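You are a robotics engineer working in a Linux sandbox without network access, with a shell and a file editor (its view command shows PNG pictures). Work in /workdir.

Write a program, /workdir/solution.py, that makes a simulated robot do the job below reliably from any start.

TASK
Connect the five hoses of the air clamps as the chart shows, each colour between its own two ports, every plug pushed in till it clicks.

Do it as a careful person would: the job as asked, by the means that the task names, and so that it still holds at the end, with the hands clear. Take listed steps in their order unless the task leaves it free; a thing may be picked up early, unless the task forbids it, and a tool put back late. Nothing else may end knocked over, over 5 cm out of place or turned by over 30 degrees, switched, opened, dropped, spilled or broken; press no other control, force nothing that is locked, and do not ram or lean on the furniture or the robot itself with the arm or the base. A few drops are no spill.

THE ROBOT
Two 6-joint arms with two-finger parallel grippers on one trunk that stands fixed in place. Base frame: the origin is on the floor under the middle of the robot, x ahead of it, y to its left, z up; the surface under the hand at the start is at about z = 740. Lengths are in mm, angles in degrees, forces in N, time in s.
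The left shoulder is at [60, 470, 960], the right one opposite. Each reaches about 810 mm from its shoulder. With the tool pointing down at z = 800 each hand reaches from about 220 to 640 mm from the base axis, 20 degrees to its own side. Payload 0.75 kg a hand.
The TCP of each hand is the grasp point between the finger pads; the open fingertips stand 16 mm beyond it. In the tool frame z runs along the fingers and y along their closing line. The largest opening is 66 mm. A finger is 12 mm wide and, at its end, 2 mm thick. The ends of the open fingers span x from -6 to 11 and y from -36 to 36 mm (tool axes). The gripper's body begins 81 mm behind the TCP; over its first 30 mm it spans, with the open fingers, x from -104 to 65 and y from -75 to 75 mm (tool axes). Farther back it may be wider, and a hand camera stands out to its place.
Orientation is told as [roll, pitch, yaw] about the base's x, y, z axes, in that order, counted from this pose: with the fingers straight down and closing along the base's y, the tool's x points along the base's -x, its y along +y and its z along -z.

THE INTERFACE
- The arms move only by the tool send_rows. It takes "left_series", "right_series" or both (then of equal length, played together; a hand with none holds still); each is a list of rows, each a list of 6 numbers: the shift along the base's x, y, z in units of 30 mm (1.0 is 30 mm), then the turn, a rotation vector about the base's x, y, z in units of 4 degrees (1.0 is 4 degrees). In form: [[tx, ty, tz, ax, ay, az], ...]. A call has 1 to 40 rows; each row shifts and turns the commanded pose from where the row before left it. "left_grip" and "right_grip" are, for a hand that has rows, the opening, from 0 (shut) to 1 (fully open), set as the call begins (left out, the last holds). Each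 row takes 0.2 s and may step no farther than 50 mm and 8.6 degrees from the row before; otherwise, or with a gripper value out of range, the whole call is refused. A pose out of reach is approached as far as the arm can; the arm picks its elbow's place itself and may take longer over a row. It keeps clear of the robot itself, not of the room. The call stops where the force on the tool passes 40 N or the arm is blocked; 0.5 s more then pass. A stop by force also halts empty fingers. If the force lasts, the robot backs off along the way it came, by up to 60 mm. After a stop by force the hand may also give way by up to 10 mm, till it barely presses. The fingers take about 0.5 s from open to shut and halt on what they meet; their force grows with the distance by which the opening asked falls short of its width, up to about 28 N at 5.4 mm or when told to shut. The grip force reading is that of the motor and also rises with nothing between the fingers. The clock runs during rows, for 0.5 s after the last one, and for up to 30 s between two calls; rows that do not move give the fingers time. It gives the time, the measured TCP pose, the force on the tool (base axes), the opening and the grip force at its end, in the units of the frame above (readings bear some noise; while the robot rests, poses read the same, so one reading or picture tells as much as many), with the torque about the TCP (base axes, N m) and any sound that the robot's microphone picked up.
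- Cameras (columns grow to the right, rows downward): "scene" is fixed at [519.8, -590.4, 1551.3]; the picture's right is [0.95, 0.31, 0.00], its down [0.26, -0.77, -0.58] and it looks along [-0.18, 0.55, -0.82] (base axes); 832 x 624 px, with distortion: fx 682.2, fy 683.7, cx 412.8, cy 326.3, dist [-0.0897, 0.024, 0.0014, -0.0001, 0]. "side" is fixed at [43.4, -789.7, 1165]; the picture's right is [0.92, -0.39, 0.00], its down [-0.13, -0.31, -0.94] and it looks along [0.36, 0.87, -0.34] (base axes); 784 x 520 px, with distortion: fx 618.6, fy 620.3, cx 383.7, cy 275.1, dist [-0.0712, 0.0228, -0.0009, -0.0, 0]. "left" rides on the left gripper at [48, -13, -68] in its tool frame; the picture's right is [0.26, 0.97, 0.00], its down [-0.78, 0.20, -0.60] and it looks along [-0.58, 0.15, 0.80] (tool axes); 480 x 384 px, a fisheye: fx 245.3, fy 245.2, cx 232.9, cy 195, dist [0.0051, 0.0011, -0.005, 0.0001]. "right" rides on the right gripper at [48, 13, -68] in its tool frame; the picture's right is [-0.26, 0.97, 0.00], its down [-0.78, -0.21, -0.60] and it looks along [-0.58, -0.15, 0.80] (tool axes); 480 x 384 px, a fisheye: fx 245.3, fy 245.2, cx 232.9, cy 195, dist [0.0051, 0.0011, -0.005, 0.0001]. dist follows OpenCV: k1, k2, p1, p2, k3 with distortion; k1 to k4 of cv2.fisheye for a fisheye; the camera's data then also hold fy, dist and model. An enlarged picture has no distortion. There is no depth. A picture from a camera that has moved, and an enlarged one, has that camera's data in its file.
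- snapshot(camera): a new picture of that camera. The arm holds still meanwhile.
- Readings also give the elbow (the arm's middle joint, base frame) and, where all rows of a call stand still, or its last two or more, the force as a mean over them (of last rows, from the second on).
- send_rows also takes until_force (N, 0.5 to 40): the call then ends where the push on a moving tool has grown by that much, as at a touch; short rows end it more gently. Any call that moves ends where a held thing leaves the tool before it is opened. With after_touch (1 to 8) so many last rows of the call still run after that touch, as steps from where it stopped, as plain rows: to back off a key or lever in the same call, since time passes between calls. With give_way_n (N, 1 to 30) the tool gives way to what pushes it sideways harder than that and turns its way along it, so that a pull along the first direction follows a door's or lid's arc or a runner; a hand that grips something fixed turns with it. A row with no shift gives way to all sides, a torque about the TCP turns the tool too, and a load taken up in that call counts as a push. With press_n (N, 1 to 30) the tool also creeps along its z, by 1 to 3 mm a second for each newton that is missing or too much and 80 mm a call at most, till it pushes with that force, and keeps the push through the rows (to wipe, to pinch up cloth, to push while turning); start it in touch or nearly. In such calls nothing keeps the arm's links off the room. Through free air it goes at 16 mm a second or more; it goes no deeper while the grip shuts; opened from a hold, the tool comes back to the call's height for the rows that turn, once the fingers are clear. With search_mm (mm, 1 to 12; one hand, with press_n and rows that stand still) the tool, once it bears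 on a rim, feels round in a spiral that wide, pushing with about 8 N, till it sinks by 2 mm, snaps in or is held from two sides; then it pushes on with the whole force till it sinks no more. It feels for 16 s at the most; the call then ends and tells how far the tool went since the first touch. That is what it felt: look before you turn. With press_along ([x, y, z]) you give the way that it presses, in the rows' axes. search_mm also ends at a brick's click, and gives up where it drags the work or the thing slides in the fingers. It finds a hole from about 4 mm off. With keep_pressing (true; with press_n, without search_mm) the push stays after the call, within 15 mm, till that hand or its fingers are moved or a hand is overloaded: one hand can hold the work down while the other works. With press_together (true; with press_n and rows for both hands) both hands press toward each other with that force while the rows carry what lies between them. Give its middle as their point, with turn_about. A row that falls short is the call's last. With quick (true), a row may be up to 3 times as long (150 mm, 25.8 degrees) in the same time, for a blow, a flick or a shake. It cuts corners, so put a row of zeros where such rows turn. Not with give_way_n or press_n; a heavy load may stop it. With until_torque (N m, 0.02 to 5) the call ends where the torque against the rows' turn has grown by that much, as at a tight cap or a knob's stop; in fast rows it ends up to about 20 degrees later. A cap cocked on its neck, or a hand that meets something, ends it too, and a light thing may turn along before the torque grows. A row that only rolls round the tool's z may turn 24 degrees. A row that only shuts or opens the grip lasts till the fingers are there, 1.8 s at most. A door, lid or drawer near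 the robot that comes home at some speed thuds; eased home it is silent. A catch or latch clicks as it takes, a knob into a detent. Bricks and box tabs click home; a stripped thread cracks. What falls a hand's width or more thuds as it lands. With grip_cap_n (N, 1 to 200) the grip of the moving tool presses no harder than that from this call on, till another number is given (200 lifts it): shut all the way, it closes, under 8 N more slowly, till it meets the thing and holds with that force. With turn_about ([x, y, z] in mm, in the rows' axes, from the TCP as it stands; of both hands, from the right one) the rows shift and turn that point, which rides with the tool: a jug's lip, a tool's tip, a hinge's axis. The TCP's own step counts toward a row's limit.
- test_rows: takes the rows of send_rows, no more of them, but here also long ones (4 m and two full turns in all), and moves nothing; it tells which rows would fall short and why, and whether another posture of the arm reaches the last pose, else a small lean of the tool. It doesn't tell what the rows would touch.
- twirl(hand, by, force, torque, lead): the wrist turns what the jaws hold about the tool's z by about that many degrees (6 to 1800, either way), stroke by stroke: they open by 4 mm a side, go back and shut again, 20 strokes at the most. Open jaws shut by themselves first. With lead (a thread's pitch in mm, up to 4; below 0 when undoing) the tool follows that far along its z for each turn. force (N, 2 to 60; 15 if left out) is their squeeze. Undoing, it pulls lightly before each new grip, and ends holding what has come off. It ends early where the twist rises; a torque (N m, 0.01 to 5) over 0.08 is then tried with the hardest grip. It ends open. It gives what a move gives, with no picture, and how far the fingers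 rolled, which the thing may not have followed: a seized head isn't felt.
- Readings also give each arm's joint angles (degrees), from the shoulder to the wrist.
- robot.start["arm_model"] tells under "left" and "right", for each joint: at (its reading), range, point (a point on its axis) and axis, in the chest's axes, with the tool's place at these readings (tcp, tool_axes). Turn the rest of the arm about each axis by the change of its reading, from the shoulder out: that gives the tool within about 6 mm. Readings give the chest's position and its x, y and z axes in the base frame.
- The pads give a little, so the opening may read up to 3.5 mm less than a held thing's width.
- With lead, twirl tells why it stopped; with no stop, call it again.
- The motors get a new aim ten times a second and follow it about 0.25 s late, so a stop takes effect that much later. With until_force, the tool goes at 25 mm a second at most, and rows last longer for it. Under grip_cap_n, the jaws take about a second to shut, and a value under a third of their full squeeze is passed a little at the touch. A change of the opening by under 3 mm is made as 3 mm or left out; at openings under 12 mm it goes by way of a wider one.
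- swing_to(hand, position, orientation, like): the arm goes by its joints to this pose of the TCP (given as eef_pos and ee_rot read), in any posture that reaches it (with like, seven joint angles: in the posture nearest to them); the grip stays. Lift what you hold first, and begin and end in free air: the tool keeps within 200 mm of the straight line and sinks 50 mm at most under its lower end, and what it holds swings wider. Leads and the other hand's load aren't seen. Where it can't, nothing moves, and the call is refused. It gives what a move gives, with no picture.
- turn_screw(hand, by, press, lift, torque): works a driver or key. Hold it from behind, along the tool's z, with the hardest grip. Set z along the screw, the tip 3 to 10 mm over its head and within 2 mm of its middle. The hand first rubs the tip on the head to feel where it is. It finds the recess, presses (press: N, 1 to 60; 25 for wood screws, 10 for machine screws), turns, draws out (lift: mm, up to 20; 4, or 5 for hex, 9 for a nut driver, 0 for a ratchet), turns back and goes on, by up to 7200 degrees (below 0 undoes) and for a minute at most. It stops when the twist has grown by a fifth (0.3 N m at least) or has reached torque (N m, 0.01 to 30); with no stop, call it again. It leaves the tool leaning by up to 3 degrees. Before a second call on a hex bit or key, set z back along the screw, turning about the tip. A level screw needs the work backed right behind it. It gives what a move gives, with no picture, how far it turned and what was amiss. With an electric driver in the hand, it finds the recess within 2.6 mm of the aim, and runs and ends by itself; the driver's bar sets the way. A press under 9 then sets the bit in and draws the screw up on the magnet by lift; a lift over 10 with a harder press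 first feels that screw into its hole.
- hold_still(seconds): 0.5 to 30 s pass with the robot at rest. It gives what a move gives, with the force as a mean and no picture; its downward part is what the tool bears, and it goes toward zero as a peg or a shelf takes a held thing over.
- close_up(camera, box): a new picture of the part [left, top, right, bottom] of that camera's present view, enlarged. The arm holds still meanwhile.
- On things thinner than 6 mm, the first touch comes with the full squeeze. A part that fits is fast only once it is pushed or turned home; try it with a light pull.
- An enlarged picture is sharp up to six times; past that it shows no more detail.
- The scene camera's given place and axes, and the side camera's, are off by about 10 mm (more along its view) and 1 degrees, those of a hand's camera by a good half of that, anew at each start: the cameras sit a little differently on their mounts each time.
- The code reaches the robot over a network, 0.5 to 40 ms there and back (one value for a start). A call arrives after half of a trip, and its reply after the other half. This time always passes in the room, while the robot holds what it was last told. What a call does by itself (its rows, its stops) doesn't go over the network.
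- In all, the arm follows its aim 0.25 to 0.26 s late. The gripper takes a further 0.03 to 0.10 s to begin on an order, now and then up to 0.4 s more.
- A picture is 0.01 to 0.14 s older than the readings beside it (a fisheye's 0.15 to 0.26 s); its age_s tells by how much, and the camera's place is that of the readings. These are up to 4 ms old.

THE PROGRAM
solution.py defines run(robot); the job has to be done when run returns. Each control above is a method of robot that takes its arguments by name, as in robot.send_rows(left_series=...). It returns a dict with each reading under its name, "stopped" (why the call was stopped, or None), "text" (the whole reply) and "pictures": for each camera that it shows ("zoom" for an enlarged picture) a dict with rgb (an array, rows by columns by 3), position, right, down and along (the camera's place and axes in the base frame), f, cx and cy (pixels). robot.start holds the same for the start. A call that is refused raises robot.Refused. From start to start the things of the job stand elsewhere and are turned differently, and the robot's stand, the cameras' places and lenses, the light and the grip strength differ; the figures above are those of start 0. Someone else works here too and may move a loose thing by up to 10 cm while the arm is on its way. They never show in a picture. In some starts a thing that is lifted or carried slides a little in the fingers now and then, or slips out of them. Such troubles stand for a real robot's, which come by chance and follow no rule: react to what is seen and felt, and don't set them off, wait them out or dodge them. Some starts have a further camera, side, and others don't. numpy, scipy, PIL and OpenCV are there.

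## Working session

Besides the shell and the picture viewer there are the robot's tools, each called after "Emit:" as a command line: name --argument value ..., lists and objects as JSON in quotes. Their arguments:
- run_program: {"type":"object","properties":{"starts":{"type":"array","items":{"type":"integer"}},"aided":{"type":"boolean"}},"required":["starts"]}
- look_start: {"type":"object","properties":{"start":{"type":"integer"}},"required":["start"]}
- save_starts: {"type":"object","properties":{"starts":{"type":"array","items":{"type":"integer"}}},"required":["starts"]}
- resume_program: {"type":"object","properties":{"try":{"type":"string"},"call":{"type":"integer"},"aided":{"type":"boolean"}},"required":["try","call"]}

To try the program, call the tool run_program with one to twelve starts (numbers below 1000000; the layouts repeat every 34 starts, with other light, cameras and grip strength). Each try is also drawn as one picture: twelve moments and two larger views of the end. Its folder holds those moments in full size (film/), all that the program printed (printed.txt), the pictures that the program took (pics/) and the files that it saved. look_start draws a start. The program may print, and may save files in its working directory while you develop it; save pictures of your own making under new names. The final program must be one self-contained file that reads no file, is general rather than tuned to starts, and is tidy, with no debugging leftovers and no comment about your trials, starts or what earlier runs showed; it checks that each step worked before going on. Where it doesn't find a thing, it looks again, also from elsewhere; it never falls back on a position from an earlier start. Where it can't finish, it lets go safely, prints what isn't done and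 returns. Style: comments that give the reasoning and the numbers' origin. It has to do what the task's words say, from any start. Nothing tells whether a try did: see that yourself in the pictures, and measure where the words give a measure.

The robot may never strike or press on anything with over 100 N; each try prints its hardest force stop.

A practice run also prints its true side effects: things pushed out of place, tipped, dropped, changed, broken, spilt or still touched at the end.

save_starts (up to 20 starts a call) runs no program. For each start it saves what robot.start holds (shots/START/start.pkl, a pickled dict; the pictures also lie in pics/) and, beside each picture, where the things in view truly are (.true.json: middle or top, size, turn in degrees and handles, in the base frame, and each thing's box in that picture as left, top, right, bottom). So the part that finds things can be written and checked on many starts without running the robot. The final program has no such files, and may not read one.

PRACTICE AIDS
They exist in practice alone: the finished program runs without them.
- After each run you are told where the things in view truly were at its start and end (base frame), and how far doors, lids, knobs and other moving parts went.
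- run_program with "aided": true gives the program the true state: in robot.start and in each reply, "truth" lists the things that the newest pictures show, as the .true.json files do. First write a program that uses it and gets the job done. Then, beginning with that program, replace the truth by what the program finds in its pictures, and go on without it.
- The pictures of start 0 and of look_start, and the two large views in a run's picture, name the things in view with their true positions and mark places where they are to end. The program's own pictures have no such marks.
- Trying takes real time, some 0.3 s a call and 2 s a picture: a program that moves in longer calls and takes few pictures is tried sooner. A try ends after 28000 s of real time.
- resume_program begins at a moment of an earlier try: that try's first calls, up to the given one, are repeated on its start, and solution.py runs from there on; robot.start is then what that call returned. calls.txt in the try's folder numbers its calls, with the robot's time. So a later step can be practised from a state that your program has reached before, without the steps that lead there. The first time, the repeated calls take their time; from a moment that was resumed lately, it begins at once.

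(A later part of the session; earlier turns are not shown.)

```bash
cd /workdir && cat src/c_shapes.py src/e_calibrate.py src/f_plug.py src/g_room.py
```

```text
# ----------------------------------------------------- the rail and fingers
# All work is done in the rail's frame: its origin is the mouth of the IN port, x runs into the
# ports, y to the left and z up. The sizes were measured in pictures of the rail.

PORTS = {"left PULL": 350, "left PUSH": 280, "OUT": 185, "valve 1": 92, "valve 2": 46, "IN": 0,
         "valve 3": -46, "valve 4": -92, "right PUSH": -230, "right PULL": -300}
TABLE = -40.0             # the ports' axes run 40 mm over the table
TABLE_IN_BASE = 740.0     # from the robot's description
FACE = 17.9               # the blocks' front, behind the brass barrels


def rail_outline():
    """The white label over each port, the grey ring in its mouth, and the foot of the plywood."""
    parts = []
    for y in PORTS.values():
        white = (1, 0, 0) if abs(y) < 100 else (0, 0, 1)     # against the blue block, red rises most
        half, low, high = 15.05, 13.6, 26.7
        parts += [Edges.line((FACE, y - half + 1, z), (FACE, y + half - 1, z), (0, 0, way), white, 8, "label")
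                  for z, way in ((low, 1), (high, -1))]
        parts += [Edges.line((FACE, y - way * half, low + 1), (FACE, y - way * half, high - 1), (0, way, 0),
                             white, 5, "label") for way in (1, -1)]
        angle = np.radians(np.arange(9, 360, 18))
        outward = np.stack([0 * angle, np.cos(angle), np.sin(angle)], 1)
        parts.append(Edges(4.73 * outward + [0, y, 0], np.cross(outward, [1, 0, 0]), outward, (1, 0, -1), "ring"))
    parts.append(Edges.line((15.1, -330, -39.4), (15.1, 380, -39.4), (0, 0, 1), (1, -1, 0), 70, "foot"))
    return Edges.join(parts)


RAIL = rail_outline()


VALVE_BLOCK = lattice([FACE, 75], np.linspace(-113, 113, 5), [-19, 30])
REGULATOR = lattice([FACE, 57], [163, 207], [-19, 30])


def find_rail(view, camera):
    """Roughly where the rail's origin lies in the frame that `camera` is given in (the base's), or None.
    The silhouettes of the blue valve block and the orange regulator are laid over those colours."""
    r, g, b = np.moveaxis(np.log(view.smooth), -1, 0)
    blue, orange = (cv2.morphologyEx(share, cv2.MORPH_CLOSE, np.ones((7, 7), np.uint8)) * view.open
                    for share in (ramp(b - r, 0.05, 0.35), ramp(r - g, 0.3, 0.55) * ramp(g - b, 0.2, 0.5)))
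    gains = [share - 0.35 * view.open for share in (blue, orange)]

    def overlap(x):      # x: the origin, and by how much the camera is turned about its line of sight to it
        local, total = camera.nudged(np.r_[-x[:3], x[3] * unit(x[:3] - camera.p)]).inv(), 0
        for corners, gain in zip((VALVE_BLOCK, REGULATOR), gains):
            mask = np.zeros_like(view.open)
            cv2.fillConvexPoly(mask, cv2.convexHull(view.project(local(corners)).round().astype(np.int32)), 1)
            total += cv2.mean(gain, mask)[0] * cv2.countNonZero(mask)
        return total

    # The densest blue is somewhere along the block, since a hose is far thinner.
    row, column = np.unravel_index(cv2.GaussianBlur(blue, (0, 0), 12).argmax(), blue.shape)
    ray = camera.R @ view.rays([column, row])
    spot = camera.p + ray * (TABLE_IN_BASE - TABLE + 10 - camera.p[2]) / min(ray[2], -0.1) - [40, 0, 10]
    x = max(np.r_[spot, 0] + lattice([-15, 0, 15], np.arange(-110, 111, 10), [0], [0]), key=overlap)
    ways = np.r_[np.c_[[camera.R[:, 0], camera.R[:, 1], 2 * unit(x[:3] - camera.p)], np.zeros(3)], [[0, 0, 0, 0.25]]]
    for step in (12, 12, 8, 8, 8, 4, 4, 4, 2, 2):
        x = max(x + step * lattice(*[[0, -1, 1]] * 4) @ ways, key=overlap)
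    say("   rough", "%.2f" % overlap(x), x)
    # From 500 mm away the two still cover 1000 px. A camera that points askew makes the rail seem too high or too low.
    return x[:3] if overlap(x) > 400 and abs(x[2] + TABLE - TABLE_IN_BASE) < 60 else None


# The chart leans behind the rail. Its frame, from two hand cameras' pictures of it: the origin is the middle
# of its lower edge, x runs up the sheet. It draws the ports in the rail's order, and 150 to 168 mm up
# only the ten lines that leave them are to be seen, at these y.
CHART = Pose([90.5, 0, 56], rot_y(-60.5))
CHART_LINES = np.array([176.5, 134.5, 80.5, 33, 3.5, -25.5, -54.5, -84.5, -136.5, -178])
# Each ink's tint: its log (r - g, b - g) less the paper's. Glare and blur weaken a tint but keep its direction.
INKS = {"red": (0.65, -0.05), "blue": (-0.27, 0.38), "yellow": (0.1, -0.63), "green": (-0.39, -0.3)}


def connections_in(view):
    """Each colour's two ports (their y), left first, as the chart in this view shows them; None if it is unclear."""
    ys = np.arange(-215, 215.1, 0.5)
    points = view.pose.inv()(CHART(lattice(np.arange(150, 168.1, 2), ys, [0]))).reshape(-1, len(ys), 3)
    r, g, b = np.log(sample(view.smooth, view.project(points))).mean(0).T
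    tint = np.stack([r - g, b - g], 1)
    tint = cv2.blur(tint - np.median(tint, 0), (1, 7))
    # The chart may stand a little aside, nearer or farther.
    spots = np.searchsorted(ys, lattice(np.arange(0.95, 1.051, 0.005), np.arange(-25, 25.1, 0.5)) @ [CHART_LINES, np.ones(10)])
    spots = spots[np.linalg.norm(tint[spots], axis=-1).sum(1).argmax()]
    strength = np.linalg.norm(tint[spots], axis=1)
    inks = np.array(list(INKS))[(tint[spots] @ unit(np.array(list(INKS.values()))).T).argmax(1)]
    inks[strength < 0.5 * np.sort(strength)[2]] = "white"
    ends = {colour: [y for y, ink in zip(PORTS.values(), inks) if ink == colour] for colour in (*INKS, "white")}
    return ends if view.sees(points[:, spots]).all() and all(len(ports) == 2 for ports in ends.values()) else None


# A finger in the tool's frame, measured in the hand cameras' pictures: the tip's inner edge runs from
# x = 8.4 to -1.5 at z = 16 and is 2 mm thick; its sides spread by these slopes toward the gripper.
TIP_BACK, TIP_FRONT, TIP_Z = 8.4, -1.5, 16.0


def finger_corners(opening, side, back):
    """Corners of a finger's section `back` mm behind its tip: front and rear inside, rear and front outside."""
    front, rear = TIP_FRONT - 0.36 * back, TIP_BACK + 0.2 * back
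    inner, outer = side * (opening / 2 + 0.1 * back), side * (opening / 2 + 2 + 0.44 * back)
    return np.array([(x, y, TIP_Z - back) for x, y in ((front, inner), (rear, inner), (rear, outer), (front, outer))])


def finger_solids(opening):
    return [np.concatenate([finger_corners(opening, side, back) for back in range(0, 76, 5)]) for side in (1, -1)]


def finger_outline(opening):
    """The edges of the dark fingers that stand against the background in their own camera's picture."""
    parts, brighter = [], np.ones(3) / 3
    for side in (1, -1):
        tip, near, far = (finger_corners(opening, side, back) for back in (0, 1, 30))
        parts += [Edges.line(tip[0] + [1, 0, 0], tip[1] - [1, 0, 0], (0, 0, 1), brighter, 10),
                  Edges.line(near[0], far[0], (-1, 0, 0), brighter, 14),
                  Edges.line(near[2], far[2], (1, side / 2, 0), brighter, 14)]
    return Edges.join(parts)


# -------------------------------------------------------------- calibration

class Trouble(Exception):
    """A step that did not work."""


class NoRoom(Trouble):
    """A grip that will not work as long as things lie as they do."""


def tool_axes(yaw=0, pitch=0, roll=0):
    """Fingers down and pitched forward, rolled about the forward direction, which is then turned by yaw."""
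    return rot_z(yaw) @ rot_x(roll) @ rot_y(-pitch) @ DOWN


def viewpoint(arm, target, distance, axes, angle=14):
    """The tool's pose that shows the target `angle` degrees off the fingers' direction; up to about
    25 degrees the fingers hide nothing."""
    camera = np.array(target, float) - distance * axes @ rot_y(-angle)[:, 2]
    return Pose(camera - axes @ arm.mount.p, axes)


def park(arm):
    """High, in front of its own shoulder, where it is out of the other arm's way."""
    place = np.array([300, arm.side * 500, 1020]) - arm.learnt[arm.ORIGIN]
    arm.move(Pose(place, DOWN), step=45, still=0)


def study_rail(arm):
    """Learns from one more picture of the rail. Until its edges have been found once, its
    colours give its rough place. False if not even that is known."""
    view = arm.past_fingers(arm.look())
    if not arm.sightings:
        origin = find_rail(view, view.pose.shifted(arm.learnt[arm.ORIGIN]))
        if origin is None:
            return False
        arm.learnt[arm.ORIGIN], arm.guess[arm.ORIGIN] = origin, (*origin[:2], TABLE_IN_BASE - TABLE)
    arm.sight_rail(view)
    return True


def calibrate(arm):
    """Learns where the camera sits, where the rail is, and how the arm's true pose differs from its readings."""
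    s, fingers_found = arm.side, False
    # Places in the base's frame, well above everything on the table, from which to look ahead for the rail.
    for x, y, z, tilt in ((320, 90, 950, 38), (280, 30, 990, 38), (340, 0, 960, 42), (360, 160, 960, 42), (250, 120, 930, 34)):
        arm.forget_sightings()
        arm.move(Pose(np.array([x, s * y, z]) - arm.learnt[arm.ORIGIN], tool_axes(0, tilt)), grip=66.1)
        fingers_found = fingers_found or arm.learn_mount(arm.look((70, 30, 410, 330)))
        if not (fingers_found and study_rail(arm)):
            continue
        # Close views along this arm's half of the rail, with the wrist turned differently in each.
        for along, distance, yaw, pitch, roll in ((40, 200, -25, 32, 0), (110, 190, 30, 30, 0), (200, 180, -40, 28, 0),
                                                  (290, 180, 35, 26, 0), (300, 230, -20, 20, 15), (140, 170, 10, 24, -15)):
            pose = viewpoint(arm, (FACE, s * along, 10), distance, tool_axes(s * yaw, pitch, s * roll), 20)
            if arm.ease(pose) > 0:
                arm.move(pose)
                study_rail(arm)
                if not arm.sightings:
                    break
        if len(arm.sightings) >= 4:
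            return
    raise Trouble(f"the {arm.hand} hand's camera did not find the rail")


def read_chart(arms):
    """The connections, from left to right, read by the first of several views that shows them clearly."""
    for distance, yaw in ((340, 25), (300, 35), (380, 20)):
        for arm, other in (arms, arms[::-1]):
            park(other)
            arm.move(viewpoint(arm, CHART((160, arm.side * 40, 0)), distance, tool_axes(-arm.side * yaw, 50), 12), grip=66.1)
            ends = connections_in(arm.past_fingers(arm.look()))
            if ends:
                return dict(sorted(ends.items(), key=lambda item: -item[1][0]))
    raise Trouble("the chart could not be read")


# ----------------------------------------------------------------- the plug
# A plug's frame: the origin is the middle of the hexagonal body's front, x runs toward the steel nipple.
# Sizes measured in close-ups: nipple 14 mm, body 32 mm and 15 across flats, boot 10 mm, hose 6 mm thick.

NIPPLE, BODY, BOOT, HEX_RADIUS, HOSE_RADIUS, HOSE_LENGTH = 14.0, 32.0, 10.0, 8.66, 3.0, 420.0
HOME = 3.5                # a plug that is home measures up to 2.5 mm short; outside the latch it stands 4 mm short
LYING = TABLE + 7.5       # height of the axis of a plug on the table
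# The mix of log r, g and b that is higher on each hose than on the green table or the dark fingers.
MIX = {"red": (1, -1, 0), "blue": (-1, 0, 1), "white": (0.5, 0, 0.5), "yellow": (0.7, 0.3, -1), "green": (-0.5, 1, -0.5)}


def hexagon(x, radius=HEX_RADIUS):
    angle = np.radians(np.arange(7) * 60)
    return np.stack([np.full(7, x), radius * np.cos(angle), radius * np.sin(angle)], 1)


def plug_solid():
    return np.r_[hexagon(0), hexagon(-BODY), hexagon(NIPPLE, 3), hexagon(-BODY - BOOT, 4)]


def plug_outline(eye, colour):
    """The edges of a plug that are seen from `eye`: its outline, and the creases between its faces."""
    front, rear = hexagon(-0.6), hexagon(0.6 - BODY)      # the body's ends are chamfered
    normals = unit((front[:-1] + front[1:]) * [0, 1, 1])
    facing = normals @ eye > 7.5
    axis, parts = np.array([1.0, 0, 0]), []

    def add(a, b, inward, one_seen, other_seen, count):
        if one_seen != other_seen:
            parts.append(Edges.line(a, b, inward, MIX[colour], count, "outline"))
        elif one_seen:
            parts.append(Edges.line(a, b, inward, (0, 0, 0), count, "crease"))

    for k in range(6):
        radial = front[k] * [0, 1, 1]
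        inward = -radial if facing[k - 1] != facing[k] else np.cross(radial, axis)
        add(rear[k], front[k], unit(inward), facing[k - 1], facing[k], 10)
        for corners, way in ((front, 1), (rear, -1)):
            end_seen = way * (eye[0] - corners[0, 0]) > 0
            add(corners[k], corners[k + 1], -normals[k] if end_seen else -way * axis, facing[k], end_seen, 4)
    toward = unit(eye * [0, 1, 1])
    for way in (1, -1):
        rim = way * np.cross(axis, toward)
        parts.append(Edges.line(4.9 * rim - (BODY + 2) * axis, 3.95 * rim - (BODY + BOOT - 1) * axis, -rim,
                                MIX[colour], 5, "outline"))
    return Edges.join(parts)


def gap_in_port(view, colour, port):
    """How far short of home the plug in a port stands, judged by the outline of its rear, where no brass
    is behind it. Infinite if the port is empty: that scores 0.1 at the most, and a plug at least 0.4."""
    gaps, best = np.arange(-3, NIPPLE, 0.5), (0.2, np.inf)
    for roll in range(0, 60, 6):
        plug = Pose([0, port, 0], rot_x(roll))
        edges = plug_outline(plug.inv()(view.pose.p), colour)
        scores = placement_scores(view, edges[(edges.tag == "outline") & (edges.points[:, 0] < -6)],
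                                  view.pose.inv() @ plug, np.outer(-gaps, view.pose.R[0]), 1, 0.35)
        if scores.max() > best[0]:
            best = scores.max(), gaps[scores.argmax()]
    return best[1]


# -------------------------------------------------------- keeping clear of things

def around_port(y, front, back, half):
    return (front, y - half, -half), (back, y + half, half)


# Lowest and highest corner of each fixed thing, from pictures of the rail, rounded outward.
FIXTURES = np.array([around_port(y, 0, FACE, 10) for y in PORTS.values()] + [
    ((15, -450, TABLE), (90, 500, -25)),      # plywood
    ((FACE, -450, TABLE), (90, 500, 31)),     # clamps, regulator, valve block and end stops
    ((30, -90, TABLE), (66, 90, 48)),         # the valve's buttons, with 8 mm to spare
    ((15, 158, TABLE), (80, 212, 88)),        # the regulator's knob and gauge
    ((88, -260, TABLE), (400, 260, 55))], float)     # the chart's riser
STAND = 176.0      # the base's x of the front of the robot's own stand, as test_rows finds it


def obstacles(filled):
    """The fixtures, and in these ports a plug and the start of its hose."""
    return np.array([*FIXTURES, *(around_port(port, -BODY - BOOT, 0, 9) for port in filled),
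                     *(around_port(port, -75, -BODY - BOOT, 4) for port in filled)])


def hand_points(opening, camera):
    """Points all over the hand, in the tool's frame: fingers, their carriages, the slide, the box
    that juts out opposite the camera, the camera's bracket, and the camera."""
    return np.concatenate(
        [finger_corners(opening, side, back) for side in (1, -1) for back in (0, 7, 14, 22, 30, 38, 46, 54, 62)]
        + [lattice([-24, 0, 24], side * (opening / 2 + np.array([8, 25, 42])), [-46, -64]) for side in (1, -1)]
        + [lattice([-30, 0, 30], np.linspace(-75, 75, 7), [-81]), lattice([-104, -80, -55], [-28, 0, 28], [-83]),
           lattice([-104], [-28, 28], [-125]), lattice([65], [-20, 20], [-83, -111]),
           camera + lattice([-10, 12], [-11, 11], [-12, 6])])


def clearance(points, boxes=FIXTURES):
    """The least distance from the points to the boxes and the chart; below 0 is inside."""
    beyond = np.maximum(boxes[:, 0] - points[:, None], points[:, None] - boxes[:, 1])
    distance = np.linalg.norm(np.maximum(beyond, 0), axis=-1) + np.minimum(beyond.max(-1), 0)
    x, _, height = CHART.inv()(points).T
    chart = np.maximum(height, -x)
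    return min(distance.min(), chart.min())
```

```bash
cd /workdir && cat src/d_arm.py
```

```text
# ------------------------------------------------------------------ one arm

class Arm:
    """Moves one hand by its true pose in the rail's frame.

    Three poses differ. The command is what the rows add up to. The reading trails it by the droop
    under the arm's weight and by a dead band of friction in each joint. The true pose differs from
    the reading by an offset and some sag in each joint; those are learnt from pictures of the rail."""

    # Degrees by which each joint's command exceeds its reading, per unit of Chain.leverage, and half the
    # dead band; both from reaching the same poses from either side.
    DROOP = np.array([0, -1.8, -0.6, -0.5, -0.55, 0])
    DEAD_BAND = np.array([0.27, 0.3, 0.42, 0.17, 0.17, 0.33])
    DEAD_BAND_LOADED = np.array([0, 0.65, 0, 0, 0, 0])
    # Degrees by which each joint yields to 1 N m, from loading one joint at a time with the hand held fast.
    YIELD = np.array([0.71, 0.31, 0.23, 1.2, 0.9, 2.05])
    # The learnt values, and how far they may be from their first guess.
    OFFSET, SAG, MOUNT, ORIGIN = slice(0, 6), slice(6, 12), slice(12, 18), slice(18, 21)
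    SPREAD = np.r_[1.5, 1.5, 1.5, 2.5, 2.5, 2.5, 0.01, 0.4, 0.4, 0.4, 0.4, 0.01, 8, 8, 10, 0.7, 0.7, 0.7, 40, 40, 5]

    def __init__(self, robot, hand):
        self.robot, self.hand, self.side = robot, hand, SIDE[hand]
        self.chain, self.clicks = Chain(hand, robot.start), 0
        self.read(robot.start)
        self.command = self.chain.pose(self.q + self.droop(self.q))
        self.stated_mount = self.chain.pose(self.q).inv() @ View(robot.start["pictures"][hand]).stated
        self.guess = np.zeros(21)
        self.guess[self.SAG] = 0, 0.2, 0.3, 0.1, 0.2, 0
        self.guess_information = np.diag(self.SPREAD**-2.0)
        self.forget_sightings()

    def forget_sightings(self):
        self.learnt, self.information = self.guess.copy(), self.guess_information.copy()
        self.sightings = []

    # -- readings and the model of the true pose

    def read(self, reply):
        def value(name):
            return reply[f"{self.hand}_{name}"]
        tool = Rotation.from_euler("xyz", value("ee_rot"), degrees=True).as_matrix() @ DOWN
        self.q = self.chain.joints(Pose(value("eef_pos"), tool))
        self.opening, self.force = value("opening"), np.array(value("wrist_force"))
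        self.clicks += "snap" in (reply.get("heard") or "")
        return reply

    def droop(self, q):
        return self.DROOP * self.chain.leverage(q)

    def dead_band(self, q):
        return self.DEAD_BAND + self.DEAD_BAND_LOADED * np.abs(self.chain.leverage(q))

    def tool_at(self, q, learnt):
        true = q + learnt[self.OFFSET] + learnt[self.SAG] * self.chain.leverage(q)
        return self.chain.pose(true).shifted(-learnt[self.ORIGIN])

    def camera_at(self, q, learnt):
        return self.tool_at(q, learnt) @ self.stated_mount.nudged(learnt[self.MOUNT])

    @property
    def tool(self):
        return self.tool_at(self.q, self.learnt)

    @property
    def mount(self):
        return self.stated_mount.nudged(self.learnt[self.MOUNT])

    def joints_for(self, pose):
        true = self.chain.joints(pose.shifted(self.learnt[self.ORIGIN]))
        return true - self.learnt[self.OFFSET] - self.learnt[self.SAG] * self.chain.leverage(true)

    def ease(self, pose):
        """How comfortably the arm reaches a pose: at least 1 is at ease, below 0 is impossible.
        The wrist must stay bent, since straight it loses a way to turn."""
        q = self.joints_for(pose)
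        low, high = self.chain.limits.T
        return min((598 - self.chain.stretch(pose.shifted(self.learnt[self.ORIGIN]))) / 25, (q[4] - 18) / 15,
                   (np.minimum(q - low, high - q).min() - 3) / 6, (100 - abs(q[3])) / 30)

    # -- moving

    def send(self, commands, grip=None, still=0, **options):
        rows = []
        for command in commands:
            step = command.minus(self.command)
            count = int(max(np.linalg.norm(step[:3]) / 48, np.linalg.norm(step[3:]) / 8.3)) + 1
            rows += [(step / count / [30, 30, 30, 4, 4, 4]).tolist()] * count
            self.command = command
        rows += [[0.0] * 6] * still
        if grip is not None:
            options[self.hand + "_grip"] = float(np.clip(grip / 66.1, 0, 1))
        while True:
            reply = self.read(self.robot.send_rows(**{self.hand + "_series": rows[:40]}, **options))
            rows = rows[40:]
            if reply["stopped"]:      # a stop puts the command where the hand is
                self.command = self.chain.pose(self.q)
            if reply["stopped"] or not rows:
                return reply

    def locate_command(self, way=0):
        """Sets the command by the reading, with the arm in free air. A joint that has just moved (way is
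        its direction) lies at the end of its dead band, any other (way 0) somewhere within it."""
        middle, band = self.q + self.droop(self.q), self.dead_band(self.q)
        lead = np.clip(self.chain.joints(self.command) - middle, -band, band)
        self.command = self.chain.pose(middle + np.where(way, way * band, lead))

    def line_to(self, start, goal, step):
        """Joint readings along a straight line of the TCP, slow at both ends. The tool turns as the joints
        would take it, which chooses the way round that the wrist can go."""
        first, last = self.joints_for(start), self.joints_for(goal)
        length = max(np.linalg.norm(goal.p - start.p) / step, np.abs(last - first).max() / min(0.25 * step, 8))
        count = int(np.ceil(1.35 * length + 0.3))
        shares = np.arange(1, count + 1) / count
        shares = 0.3 * shares + 0.7 * (3 * shares**2 - 2 * shares**3)
        return [self.joints_for(Pose(start.p + s * (goal.p - start.p), self.tool_at(first + s * (last - first), self.learnt).R))
                for s in shares]

    def move(self, *goals, step=35, grip=None, still=1, **options):
        """Through the goals, at up to `step` mm a row. Each joint is led by its droop and its dead band."""
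        path, start = [], self.tool
        for goal in goals:
            path += self.line_to(start, goal, step)
            start = goal
        lead = self.chain.joints(self.command) - self.q - self.droop(self.q)
        anchor, way, commands = self.q.copy(), np.zeros(6), []
        for q in path:
            moved = np.abs(q - anchor) > 0.06        # the encoders' step is 0.09 degrees
            way = np.where(moved, np.sign(q - anchor), way)
            anchor = np.where(moved, q, anchor)
            commands.append(self.chain.pose(q + self.droop(q) + np.where(way, way * self.dead_band(q), lead)))
        before = self.q
        reply = self.send(commands, grip, still, **options)
        self.locate_command(0 if reply["stopped"] else way * (np.abs(self.q - before) > 0.15))
        return reply

    def settle(self, goal, point=(0, 0, 0), within=0.7, tries=4):
        """Corrects until a point of the tool is that near to where the goal puts it."""
        for _ in range(tries):
            if np.linalg.norm(self.tool(point) - goal(point)) < within:
                break
            self.move(goal)

    def press(self, goal, point, force, way, rows=3):
        """Aims at the goal while a point of the tool exerts a force (N). The waist yields some 3 mm to each
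        newton and the elbow a tenth of that, so a command that simply lay farther ahead would push askew;
        each joint is led instead by what its own share of the load bends it, and by its friction along `way`."""
        q = self.joints_for(goal)
        _, slope = jacobian(lambda angles: self.tool_at(angles, self.learnt)(point), q)
        torque = np.degrees(slope.T @ force) / 1000
        sliding = np.tanh((self.joints_for(goal.shifted(way)) - q) / 0.01)
        first = self.chain.joints(self.command)
        last = q + self.droop(q) + sliding * self.dead_band(q) + self.YIELD * torque
        return self.send([self.chain.pose(first + (last - first) * (k + 1) / rows) for k in range(rows)])

    def grip(self, opening, still=3, **options):
        return self.send([], opening, still, **options)

    # -- seeing

    def look(self, box=None):
        """A picture of the hand's camera, whole or a part enlarged; its pose is the camera's in the rail's frame."""
        if box is None:
            view = View(self.robot.snapshot(camera=self.hand)["pictures"][self.hand])
        else:
            view = View(self.robot.close_up(camera=self.hand, box=[int(v) for v in box])["pictures"]["zoom"])
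        view.q, view.pose = self.q, self.camera_at(self.q, self.learnt)
        return view

    def past_fingers(self, view):
        return view.without([self.mount.inv()(solid) for solid in finger_solids(self.opening)])

    def learn_mount(self, view):
        """The camera may sit 20 mm from its stated place; the open fingers show where it is."""
        edges = finger_outline(self.opening)
        shifts = lattice(np.arange(-16, 16.1), np.arange(-16, 16.1), np.arange(-30, 30.1, 2))
        scores = placement_scores(view, edges, self.stated_mount.inv(), shifts, view.f[0] / 100, 0.5)
        fit = fit_edges(view, lambda x: edges, lambda x: self.stated_mount.nudged(x).inv(),
                        np.r_[-self.stated_mount.R @ shifts[scores.argmax()], 0, 0, 0],
                        np.zeros(6), np.diag(self.SPREAD[self.MOUNT]**-2.0), (5, 3, 2, 1.5))
        if fit.met.mean() < 0.7:
            return False
        # The errors along one edge are much alike, so its points count for far less than their number.
        self.guess[self.MOUNT] = self.learnt[self.MOUNT] = fit.x
        self.guess_information[self.MOUNT, self.MOUNT] += fit.information / 10
        self.information = self.guess_information.copy()
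        return True

    def sight_rail(self, view):
        """Finds the rail's edges near where they are expected and learns from them. True if found."""
        expected = self.camera_at(view.q, self.learnt)
        edges = RAIL[view.sees(expected.inv()(RAIL.points))]
        distance = np.linalg.norm(edges.points - expected.p, axis=1)
        edges = edges[distance < np.where(edges.tag == "ring", 0.8, 1.6) * view.f[0]]
        labels = edges[edges.tag == "label"]
        if len(labels) < 10:
            return False
        _, slope = jacobian(lambda v: self.camera_at(view.q, v).minus(expected), self.learnt)
        doubt = slope @ np.linalg.solve(self.information, slope.T) + np.diag([1, 1, 1, 0.04, 0.04, 0.04])

        # Coarse search: shifts across and along the line of sight, and turns about it, to three times the doubt.
        middle = labels.points.mean(0)
        sight, depth = unit(middle - expected.p), np.linalg.norm(middle - expected.p)
        level = unit(np.cross(sight, [0, 0, 1]))
        axes = np.array([level, np.cross(sight, level), sight])
        moves = axes @ np.c_[np.eye(3), np.radians(np.cross(np.eye(3), middle - expected.p)).T]
        reach = np.minimum(3 * np.sqrt(np.diag(moves @ doubt @ moves.T)), [20, 20, 36])
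        steps = np.array([1.5, 1.5, 6]) * depth / view.f[0]
        shifts = lattice(*(s * np.arange(-np.ceil(r / s), np.ceil(r / s) + 1) for r, s in zip(reach, steps))) @ axes
        turns = round(3 * np.sqrt(sight @ doubt[3:, 3:] @ sight) / 1.5)
        near = edges[np.abs(edges.points[:, 1] - middle[1]) < 130][::2]
        best = -1, None
        for angle in 1.5 * np.arange(-turns, turns + 1):
            camera = expected.nudged(np.r_[0, 0, 0, angle * sight])
            scores = placement_scores(view, near, camera.inv(), -shifts @ camera.R, 1.5)
            if scores.max() > best[0]:
                best = scores.max(), np.r_[shifts[scores.argmax()], angle * sight]

        fit = fit_edges(view, lambda x: edges, lambda x: expected.nudged(x).inv(), best[1], np.zeros(6),
                        np.linalg.inv(doubt), (4, 3, 2, 1.5, 1.5))
        # The first fits could be a port or two off and still meet three labels of four, so they need more proof.
        if fit.met[edges.tag != "foot"].sum() < 18 or fit.met[edges.tag == "label"].mean() < (0.8 if len(self.sightings) < 4 else 0.6):
            return False
        self.sightings.append((view.q, expected.nudged(fit.x), fit.information / 6))
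        self.relearn()
        view.pose = self.camera_at(view.q, self.learnt)
        return True

    def relearn(self):
        """Least squares over the sightings. The model is good to about 0.8 mm and 0.2 degrees across the
        table; the newest sighting is trusted more than that, since the hand is to work right there."""
        roots = []
        for k, (_, _, information) in enumerate(self.sightings):
            slack = np.array([0.8, 0.8, 0.8, 0.2, 0.2, 0.2]) * (0.15 if k == len(self.sightings) - 1 else 1)
            values, vectors = np.linalg.eigh(np.linalg.inv(np.linalg.inv(information + 1e-6 * np.eye(6)) + np.diag(slack**2)))
            roots.append(np.sqrt(np.maximum(values, 0))[:, None] * vectors.T)

        def misses(learnt):
            return np.array([root @ self.camera_at(q, learnt).minus(camera)
                             for (q, camera, _), root in zip(self.sightings, roots)])

        for _ in range(3):
            miss, slope = jacobian(misses, self.learnt)
            weight = 1 / (1 + (miss**2).sum(1) / 25)      # a sighting that fits nothing else counts little
            self.information = self.guess_information + np.einsum("n,nik,nil->kl", weight, slope, slope)
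            self.learnt = self.learnt - np.linalg.solve(self.information, np.einsum("n,nik,ni->k", weight, slope, miss)
                                                        + self.guess_information @ (self.learnt - self.guess))
```

```bash
cd /workdir && cat src/h_table.py src/i_handle.py
```

```text
# ------------------------------------------------------ what lies on the table

# The free part of the table, from pictures: its front edge, the rail, the woodwork on the right, its left end.
NEAR_EDGE, FAR_EDGE, RIGHT_END, LEFT_END = -250.0, 12.0, -545.0, 528.0


def on_table(points, margin=0):
    x, y = points[..., 0], points[..., 1]
    return (x > NEAR_EDGE + margin) & (x < FAR_EDGE - margin) & (y > RIGHT_END + margin) & (y < LEFT_END - margin)


def colour_shares(logs, level):
    """How much each pixel looks like each hose, 0 to 1. `logs` is its log r, g, b less the table's, which
    takes out the exposure and the colour cast, and `level` is how much of that is shadow. Measured on the
    plugs as (r - g, b - g): red (0.6 to 1.2, 0.1), blue (-0.2, 0.5 to 0.7), white (0.2, 0.25),
    yellow (0.2 to 0.4, -0.9 to 0), green (-0.35 to -0.13, -0.2 to 0); the last three are brighter by 0.3 or more."""
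    r, g, b = np.moveaxis(logs - level[..., None], -1, 0)
    u, v = r - g, b - g
    return {"red": ramp(np.minimum(u, u + v), 0.25, 0.5),
            "blue": ramp(v - u, 0.2, 0.5),
            "white": ramp(b, 0.15, 0.45) * ramp(u, 0, 0.08) * ramp(v, 0.02, 0.1) * ramp(g, 0.05, 0.25) * ramp(v - u, 0.35, 0.2),
            "yellow": ramp(u - v, 0.1, 0.25) * ramp(r, 0.15, 0.4) * ramp(u + 2 * v, 0.55, 0.3),
            "green": ramp(-u, 0.04, 0.15) * ramp(v, 0.15, 0.03) * ramp(g - u, 0.05, 0.3)}


def bearing(vector):
    return np.degrees(np.arctan2(vector[..., 1], vector[..., 0]))


def heading(pose):
    return bearing(pose.R[:, 0])


def direction(angle):
    return np.stack([np.cos(np.radians(angle)), np.sin(np.radians(angle))], -1)


def lying(place, angle, height=LYING):
    return Pose([place[0], place[1], height], rot_z(angle))


# A plug from above, as patches (along, across, weight): the two sides of its body and its hose have its
# colour; what is beside the body, beside the hose and before the nipple has not.
PLUG_PATCHES = ((np.arange(-29, -2, 2.6), (-6.5, -4.5, 4.5, 6.5), 1.0), (np.arange(-60, -35, 4), (-1, 1), 0.25),
                (np.arange(-29, -2, 5), (-13, -10.5, 10.5, 13), -0.5), ((-47, -42, -38), (-9, -7.5, 7.5, 9), -0.3),
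                ((3.5, 6, 9), (-7, -5, 5, 7), -0.3), ((19, 23, 27), (-1.5, 1.5), -0.25))
PLUG_SPOTS = np.concatenate([lattice(along, across) for along, across, _ in PLUG_PATCHES])
PLUG_WEIGHTS = np.concatenate([np.full(len(along) * len(across), weight / len(along) / len(across))
                               for along, across, weight in PLUG_PATCHES])


class Map:
    """The table from above, 1 mm to the pixel, pieced together from views. Things at `height` are in their true places."""

    def __init__(self, views, low=(NEAR_EDGE - 15, RIGHT_END - 10), high=(FAR_EDGE + 8, LEFT_END + 15), height=LYING):
        self.low, self.height = np.round(low), height
        xs, ys = (np.arange(a, b) for a, b in zip(self.low, high))
        points = np.stack(np.broadcast_arrays(xs[None], ys[:, None], height), -1)
        self.logs, nearest = np.zeros(points.shape, np.float32), np.full(points.shape[:2], np.inf)
        over_table = np.zeros(points.shape[:2], bool)
        for view in views:
            local = view.pose.inv()(points)
            seen = view.sees(local)
            logs = np.log(sample(view.smooth, view.project(local)))
            table = on_table(view.pose.p + (points - view.pose.p) * (TABLE - view.pose.p[2]) / (height - view.pose.p[2]), 2)
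            if (seen & table).sum() > 500:
                distance = np.where(seen, np.linalg.norm(local, axis=-1), np.inf)
                better = distance < nearest
                self.logs[better] = (logs - np.median(logs[seen & table], 0))[better]
                nearest[better], over_table[better] = distance[better], table[better]
        self.seen = np.isfinite(nearest)
        # A median over 60 mm follows the arms' shadows and passes over hoses and plugs.
        coarse = np.clip(128 + 100 * (self.logs[..., 1] * over_table)[::3, ::3], 0, 255).astype(np.uint8)
        level = (cv2.resize(cv2.medianBlur(coarse, 21), self.seen.shape[::-1]) - 128.0) / 100
        # Floor, plywood and brass look like the yellow or the white hose, so those count over the table only.
        self.known = {colour: over_table if colour in ("white", "yellow") else self.seen for colour in MIX}
        self.shares = {colour: (share * self.known[colour]).astype(np.float32)
                       for colour, share in colour_shares(self.logs, level).items()}

    def at(self, image, places):
        return sample(np.pad(image, 1), places[..., :2] - self.low + 1)

    def others(self, colour):
        """Where hoses and plugs of other colours lie; the thin glints on the nipples are left out."""
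        share = np.max([share for name, share in self.shares.items() if name != colour], 0) * (1 - self.shares[colour])
        return cv2.morphologyEx(share, cv2.MORPH_OPEN, np.ones((3, 3), np.uint8))

    def room(self, colour):
        """The distance to the nearest hose or plug of another colour."""
        return cv2.distanceTransform((self.others(colour) < 0.4).astype(np.uint8), cv2.DIST_L2, 3)

    def belief(self, colour):
        """The colour's share, with a little credit where something else hides the table."""
        return np.maximum(self.shares[colour], 0.35 * np.maximum(self.others(colour), ~self.known[colour])).astype(np.float32)

    def plugs(self, colour):
        """The plugs of a colour as (score, pose), best first. A whole one scores 1 to 1.25, bare hose under 0.5."""
        belief = np.pad(cv2.GaussianBlur(self.belief(colour), (0, 0), 0.8), 1)
        bulk = cv2.GaussianBlur(self.shares[colour], (0, 0), 6)
        found = []

        def best_of(middle, angle, reach, step, turns):
            tried = lattice(*[np.arange(-reach, reach + step / 2, step)] * 2, turns) + [*middle, angle]
            along = direction(tried[:, 2])[:, None]
            spots = (tried[:, None, :2] + (PLUG_SPOTS[:, :1] + BODY / 2) * along
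                     + PLUG_SPOTS[:, 1:] * along[..., ::-1] * [-1, 1])
            scores = sample(belief, spots + 1) @ PLUG_WEIGHTS
            top = tried[scores > scores.max() - 0.01]
            return scores.max(), top[:, :2].mean(0), top[0, 2] + wrap(top[:, 2] - top[0, 2]).mean()

        for _ in range(8):
            row, column = np.unravel_index(bulk.argmax(), bulk.shape)
            if bulk[row, column] < 0.45:
                break
            cv2.circle(bulk, (int(column), int(row)), 20, 0, -1)
            _, middle, angle = best_of((column, row), 0, 10, 2, np.arange(0, 360, 12))
            score, middle, angle = best_of(middle, angle, 3, 0.5, np.arange(-12, 12.1, 2))
            found.append((score, lying(self.low + middle + BODY / 2 * direction(angle), angle, self.height)))
        found.sort(key=lambda plug: -plug[0])
        return [(score, pose) for k, (score, pose) in enumerate(found) if score > 0.68
                and all(np.linalg.norm(pose([-16, 0, 0]) - other([-16, 0, 0])) > 25 for _, other in found[:k])]

    def trace(self, colour, plug, slack=0):
        """Follows a hose from its plug, whose place may be `slack` mm off sideways: points every 7 mm
        along the smoothest way over the hose's colour."""
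        belief = np.pad(cv2.GaussianBlur(self.belief(colour), (0, 0), 2), 1)
        paths = plug([[-BODY - 8, y, 0] for y in np.arange(-slack, slack + 1, 2)])[:, None, :2]
        angles, scores = np.full(len(paths), heading(plug) + 180), np.zeros(len(paths))
        bends = np.array([-18, -11, -5, -2, 0, 2, 5, 11, 18])
        for _ in range(round(HOSE_LENGTH / 7)):
            parent = np.repeat(np.arange(len(paths)), len(bends))
            angles = (angles[:, None] + bends).ravel()
            places = paths[parent, -1] + 7 * direction(angles)
            scores = (scores[:, None] - (bends / 30) ** 2).ravel() + sample(belief, places - self.low + 1)
            order = np.argsort(-scores)
            cells = np.c_[places / 2.5, angles / 6][order].round().astype(int) @ [1_000_000, 1000, 1]
            keep = order[np.sort(np.unique(cells, return_index=True)[1])[:600]]
            paths = np.concatenate([paths[parent[keep]], places[keep, None]], 1)
            angles, scores = angles[keep], scores[keep]
        return paths[0]


class Hose:
    """What a map shows of one hose. End 0 goes to the left one of its ports, end 1 to the right one.
    `plugs` are the ends' poses where they lie loose and in sight; `line` runs from the middle of plug 0
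    to that of plug 1 in steps of 7 mm."""

    def __init__(self, table, colour, ports, filled):
        self.colour, self.connected = colour, [port in filled for port in ports]
        fixed = [port for port in ports if port in filled]
        # A connected plug is 33 mm over the map's plane, which shifts it by up to 30 mm in the map.
        found = [(score, plug) for score, plug in table.plugs(colour)
                 if not any(abs(plug.p[1] - port) < 35 and plug.p[0] > -35 and abs(heading(plug)) < 40 for port in fixed)]
        if not fixed and not found:
            raise Trouble(f"the {colour} hose was not found")
        first = lying((0, fixed[0]), 0) if fixed else found.pop(0)[1]
        path = table.trace(colour, first, 24 if fixed else 0)
        beyond = 7 * np.arange(1, 5)[:, None]
        self.line = np.r_[path[0] + beyond[::-1] * first.R[:2, 0], path, path[-1] + beyond * unit(path[-1] - path[-3])]
        # Hose that is doubled at a seam of the map can score 0.85, so a doubtful plug has to lie at the hose's end.
        score, second = max(((score + 0.2 * (np.linalg.norm(plug.p[:2] - self.line[-1]) < 60), plug) for score, plug in found),
                            key=lambda pair: pair[0], default=(0, None))
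        self.plugs = [None if fixed else first, second if score > 0.95 else None]
        far = self.line[-1] if self.plugs[1] is None else second.p
        if self.connected[1] or (not fixed and first.p[1] < far[1]):
            self.plugs, self.line = self.plugs[::-1], self.line[::-1]


# -------------------------------------------------------- planning the grips

FORWARD, UP = np.array([1.0, 0, 0]), np.array([0, 0, 1.0])
TIP = np.array([NIPPLE, 0, 0])       # of the plug
PINCH = np.array([3.5, 0, 10.5])     # the tool's point that comes on the plug's axis: mid-pad, 5.5 mm from the tip
STRADDLE = 24.0                      # opening over a plug: 3 mm to spare on each side of its corners
HOSE_STRADDLE = 16.0
DRAG_PITCH = 15.0                    # of a dragging hand: its camera then sees what is under the fingers


def tool_on(spot, pitch, lean, opening):
    """The tool's pose that pinches something lying along x at the origin of `spot`, as deep as the table allows."""
    axes = spot.R @ tool_axes(0, pitch, lean)
    tool = Pose(spot.p - axes @ PINCH, axes)
    lowest = tool(np.r_[finger_corners(opening, 1, 0), finger_corners(opening, -1, 0)])[:, 2].min()
    return tool.shifted(axes[:, 2] * min(0, (lowest - TABLE) / -axes[2, 2]))


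def tool_for(held, tip, yaw=0, roll=0):
    """The tool's pose that puts the tip of the held plug there, level and headed `yaw`, the hand rolled about it."""
    axis = held.R[:, 0]
    across = unit(np.array([0, 1.0, 0]) - axis[1] * axis)
    axes = rot_z(yaw) @ rot_x(roll) @ np.array([axis, across, np.cross(axis, across)])
    return Pose(np.asarray(tip) - axes @ held(TIP), axes)


def strain(arm, tool, opening, boxes, gap=3):
    """How awkward a pose is, from 0 up; infinite if it is out of reach or nearer than `gap` to a box."""
    ease = arm.ease(tool)
    if ease <= 0:
        return np.inf
    points = hand_points(opening, arm.mount.p)
    room = min(clearance(tool(points), boxes), arm.chain.pose(arm.joints_for(tool))(points)[:, 0].min() - STAND)
    return np.inf if room < gap else 3 * max(0, 1 - ease) ** 2 + max(0, 1 - (room - gap) / 6) ** 2


def followable(arm, route):
    """Whether the arm can go through these poses without its wrist unwinding on the way."""
    joints = np.array([arm.joints_for(pose) for pose in route])
    return np.abs(np.diff(joints, axis=0)).max() < 80 and min(arm.ease(pose) for pose in route) > -0.4


def best_roll(arm, held, port, boxes):
    """The cost of the roll about the held plug that suits a port best, and that roll."""
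    return min((strain(arm, tool_for(held, (NIPPLE, port, 0), 0, roll), STRADDLE, boxes, 1) + (roll / 40) ** 2
                + 100 * (arm.ease(tool_for(held, (-50, port, 30), 0, roll)) < 0), roll)
               for roll in arm.side * np.array([10, 0, -10, -20, -30]))


def leverage_cost(arm, port):
    """The farther a port is to the side of the shoulder, the less hard the arm can push there."""
    return ((port + arm.learnt[arm.ORIGIN][1] - arm.chain.shoulder[1]) / 350) ** 2


def route_to_port(held, start, end, port, roll):
    """Tool poses from `start` to 50 mm before a port, in stages of up to 80 mm, high enough to pass over
    connected hoses. A left end turns clockwise toward the rail and a right end the other way, as the
    finished loop runs; the opposite way round would wind a curl into the hose."""
    outward = -90 if end else 90
    yaw = outward + wrap(heading(start @ held) - outward)
    first = start(held(TIP))
    lean = turn_vector(rot_z(-yaw) @ start.R @ tool_for(held, first).R.T)[0]
    first = np.array([min(first[0], -40), first[1], 15, yaw, lean])
    last = np.array([-50, port, 30, 0, roll])
    count = int(max(np.linalg.norm((last - first)[:3]) / 80, abs(yaw) / 45)) + 1
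    return [start] + [tool_for(held, stage[:3], *stage[3:]) for stage in np.linspace(first, last, count + 1)]


def route_over_table(start, spot, goal, roll, height):
    """Tool poses that carry what is pinched at `spot` to `goal`, that high over the table, in stages of
    up to 80 mm. On the way the hand rolls about it by `roll`."""
    first = np.r_[spot.p[:2], heading(spot), 0]
    last = np.r_[goal.p[:2], heading(spot) + wrap(heading(goal) - heading(spot)), roll]
    count = int(np.linalg.norm((last - first)[:2]) / 80) + 1
    stages = [(stage, height) for stage in np.linspace(first, last, count + 1)] + [(last, 2)]
    return [start] + [lying(stage, stage[2], spot.p[2] + up) @ Pose(R=rot_x(stage[3])) @ spot.inv() @ start for stage, up in stages]


class Plan:
    """A way to take hold of something: by which arm, where, and how the hand is pitched and leans."""

    def __init__(self, cost, arm=None, spot=None, pitch=0, lean=0, by_plug=True, goal=None, roll=0):
        self.cost, self.arm, self.spot, self.pitch, self.lean, self.by_plug = cost, arm, spot, pitch, lean, by_plug
        self.goal, self.roll = goal, roll      # of a drag: where it ends, and how the lean changes until then


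def plan_connection(arms, plug, end, port, boxes):
    """The best grip that serves both where the plug lies and at its port. A pitch of 20 degrees keeps the
    port in the camera's sight; more reaches farther."""
    best, spot = Plan(50), plug @ Pose([-18, 0, 0])
    for arm in arms:
        for pitch, lean in lattice([20, 30, 10, 40], [0, -15, 15]):
            tool = tool_on(spot, pitch, lean, STRADDLE)
            cost = leverage_cost(arm, port) + ((pitch - 20) / 15) ** 2 + (lean / 12) ** 2 + strain(arm, tool, STRADDLE, boxes)
            if cost < best.cost:
                held = tool.inv() @ plug
                at_port, roll = best_roll(arm, held, port, boxes)
                if cost + at_port < best.cost and followable(arm, route_to_port(held, tool, end, port, roll)):
                    best = Plan(cost + at_port, arm, spot, pitch, lean)
    return best if best.arm else None


def lying_cost(table, room, places):
    """How bad these places are for a plug: by the rail, at the table's edge, or with no room for the fingers."""
    x, free = places[:, 0], table.at(room, places)
    return 20 * ramp(x, -85, -25) ** 2 + 10 * ramp(x, -180, -260) + 3 * ramp(free, 40, 10) + 4 * ramp(free, 22, 14)


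def clear_shift(arm, table, colour, tool, boxes):
    """The short shift of the tool that lays a plug down best."""
    shifts = lattice(np.arange(-60, 61, 10), np.arange(-40, 41, 10), [0])
    costs = lying_cost(table, table.room(colour), tool.p + shifts) + np.linalg.norm(shifts, axis=1) / 100
    return next((shift for shift in shifts[np.argsort(costs)]
                 if on_table(tool.p + shift, 30) and np.isfinite(strain(arm, tool.shifted(shift), STRADDLE, boxes))), np.zeros(3))


def foresee_drag(line, k, goals):
    """Where a hose comes to lie when its point k is carried to each of the goals: the hand's heading, the plug at
    the line's start, and whether the move is of use. Held close to that plug, the hose just carries it along.
    Held farther off, it slides like a rope: the last 150 mm swing round, and the rest follows in its own track."""
    moves, angle = goals - line[k], bearing(line[min(k + 1, len(line) - 1)] - line[k - 1])
    if k <= 15:
        return np.full(len(goals), angle), line[0] + moves, np.linalg.norm(moves, axis=1) > 35
    join = max(k - 22, 0)
    pull = goals - line[join]
    drawn = np.linalg.norm(pull, axis=1) - np.linalg.norm(line[k] - line[join])
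    plug = (np.stack([np.interp(drawn / 7, np.arange(join + 1), line[:join + 1, i]) for i in (0, 1)], 1)
            + np.maximum(drawn - 7 * join, 0)[:, None] * unit(pull + 1e-6))
    return bearing(pull), plug, (drawn > 35) & (np.abs(wrap(bearing(pull) - angle)) < 70)


def best_lean(arm, spot, opening, boxes):
    """The cost of the lean that suits a dragging hand best at a spot, and that lean. Beyond 25 degrees
    the upper finger passes over a hose."""
    return min((strain(arm, tool_on(spot, DRAG_PITCH, lean, opening), opening, boxes) + (lean / 14) ** 2, lean)
               for lean in (0, -15, 15, -25, 25))


def rate_drags(table, room, line, k, goals, anchored):
    """For each goal of the hose's point k: the hand's heading, the plug's place, and a cost that keeps
    things off the rail, the table's edge and each other."""
    here, rest = line[k], 7 * (len(line) - 1 - k)
    angle, plug, possible = foresee_drag(line, k, goals)
    possible &= on_table(plug, 10)
    cost = (lying_cost(table, room, plug) + 3 * ramp(table.at(room, here), 20, 6) + 3 * ramp(table.at(room, goals), 40, 10)
            + 1.5 * ramp(goals[:, 0], -110, -60) + 1.5 * ramp(goals[:, 0], -170, -220)
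            + (np.linalg.norm(goals - here, axis=1) / 400) ** 2)
    if rest:      # what lies beyond the hand sticks out ahead of it, and is pushed together or pulled
        span, new_span = np.linalg.norm(here - line[-1]), np.linalg.norm(goals - line[-1], axis=1)
        cost += (1 + k / 30 + np.maximum(span - new_span, 0) / 50
                 + 6 * ramp(goals[:, 0] + min(rest, 130) * direction(angle)[:, 0], -200, -260))
        if anchored:
            # The bent hose is a spring that only the friction of its far part holds. With its plug drawn
            # to less than 300 mm beside the port, it could straighten and sweep over the table's edge.
            beside = min(abs(line[0, 1] - line[-1, 1]) - 20, 300)
            possible &= (new_span < max(span, rest - 60)) & (np.abs(plug[:, 1] - line[-1, 1]) > beside)
        else:      # the far plug is shoved straight on or swung along; it must not leave the table or hit the woodwork
            onward = unit(line[-1] - line[-4])
            shoved = line[-1] + np.maximum((goals - here) @ onward, 0)[:, None] * onward
            for y in (shoved[:, 1], goals[:, 1] + span * direction(angle)[:, 1]):
                possible &= (y < max(LEFT_END - 10, line[-1, 1] + 5)) & (y > min(RIGHT_END + 30, line[-1, 1] - 5))
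            cost += 6 * ramp(shoved[:, 0], -200, -260)
    return angle, plug, np.where(possible, cost, np.inf)


def plan_drag(arms, table, hose, end, boxes, place_cost, grip_cost):
    """The best way to draw one end's plug to a clear place, by the other plug or by the hose itself.
    The two costs tell how bad a y is for that plug, and how bad a spot is to grip."""
    line, anchored = hose.line[::-1] if end else hose.line, hose.connected[1 - end]
    last, room = len(line) - 1, table.room(hose.colour)
    goals = lattice(np.arange(-210, -59, 15.0), np.arange(RIGHT_END + 38, LEFT_END - 38, 12.0))
    grips = [(k, lying(line[k], bearing(line[k + 1] - line[k - 1]), TABLE + HOSE_RADIUS), HOSE_STRADDLE, (0, 180))
             for k in range(7, last - (20 if anchored else 7), 2)      # a connected hose is in the air for 110 mm
             if table.at(table.shares[hose.colour], line[k - 1:k + 2]).min() > 0.5 and on_table(line[k], 4)]
    if hose.plugs[1 - end] is not None:
        grips.append((last, hose.plugs[1 - end] @ Pose([-18, 0, 0]), STRADDLE, (0,)))
    options = []
    for k, spot, opening, turns in grips:
        angle, plug, cost = rate_drags(table, room, np.r_[line[:k], [spot.p[:2]], line[k + 1:]], k, goals, anchored)
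        cost += place_cost(plug[:, 1]) + grip_cost(spot) + (wrap(angle - heading(spot)) / 50) ** 2
        for arm, turn in itertools.product(arms, turns):
            start = spot @ Pose(R=rot_z(turn))
            take, lean = best_lean(arm, start, opening, boxes)
            options += [(Plan(cost[i] + take, arm, start, DRAG_PITCH, lean, k == last, lying(goals[i], angle[i] + turn, spot.p[2])),
                         opening) for i in np.argsort(cost)[:12]]
    best = Plan(np.inf)
    for plan, opening in sorted(options, key=lambda option: option[0].cost)[:300]:
        if plan.cost >= best.cost:
            break
        lay, lean = best_lean(plan.arm, plan.goal, opening, boxes)
        plan.cost, plan.roll = plan.cost + lay, lean - plan.lean
        tool = tool_on(plan.spot, plan.pitch, plan.lean, opening)
        if plan.cost < best.cost and followable(plan.arm, route_over_table(tool, plan.spot, plan.goal, plan.roll, 40)):
            best = plan
    return best if best.arm else None
```

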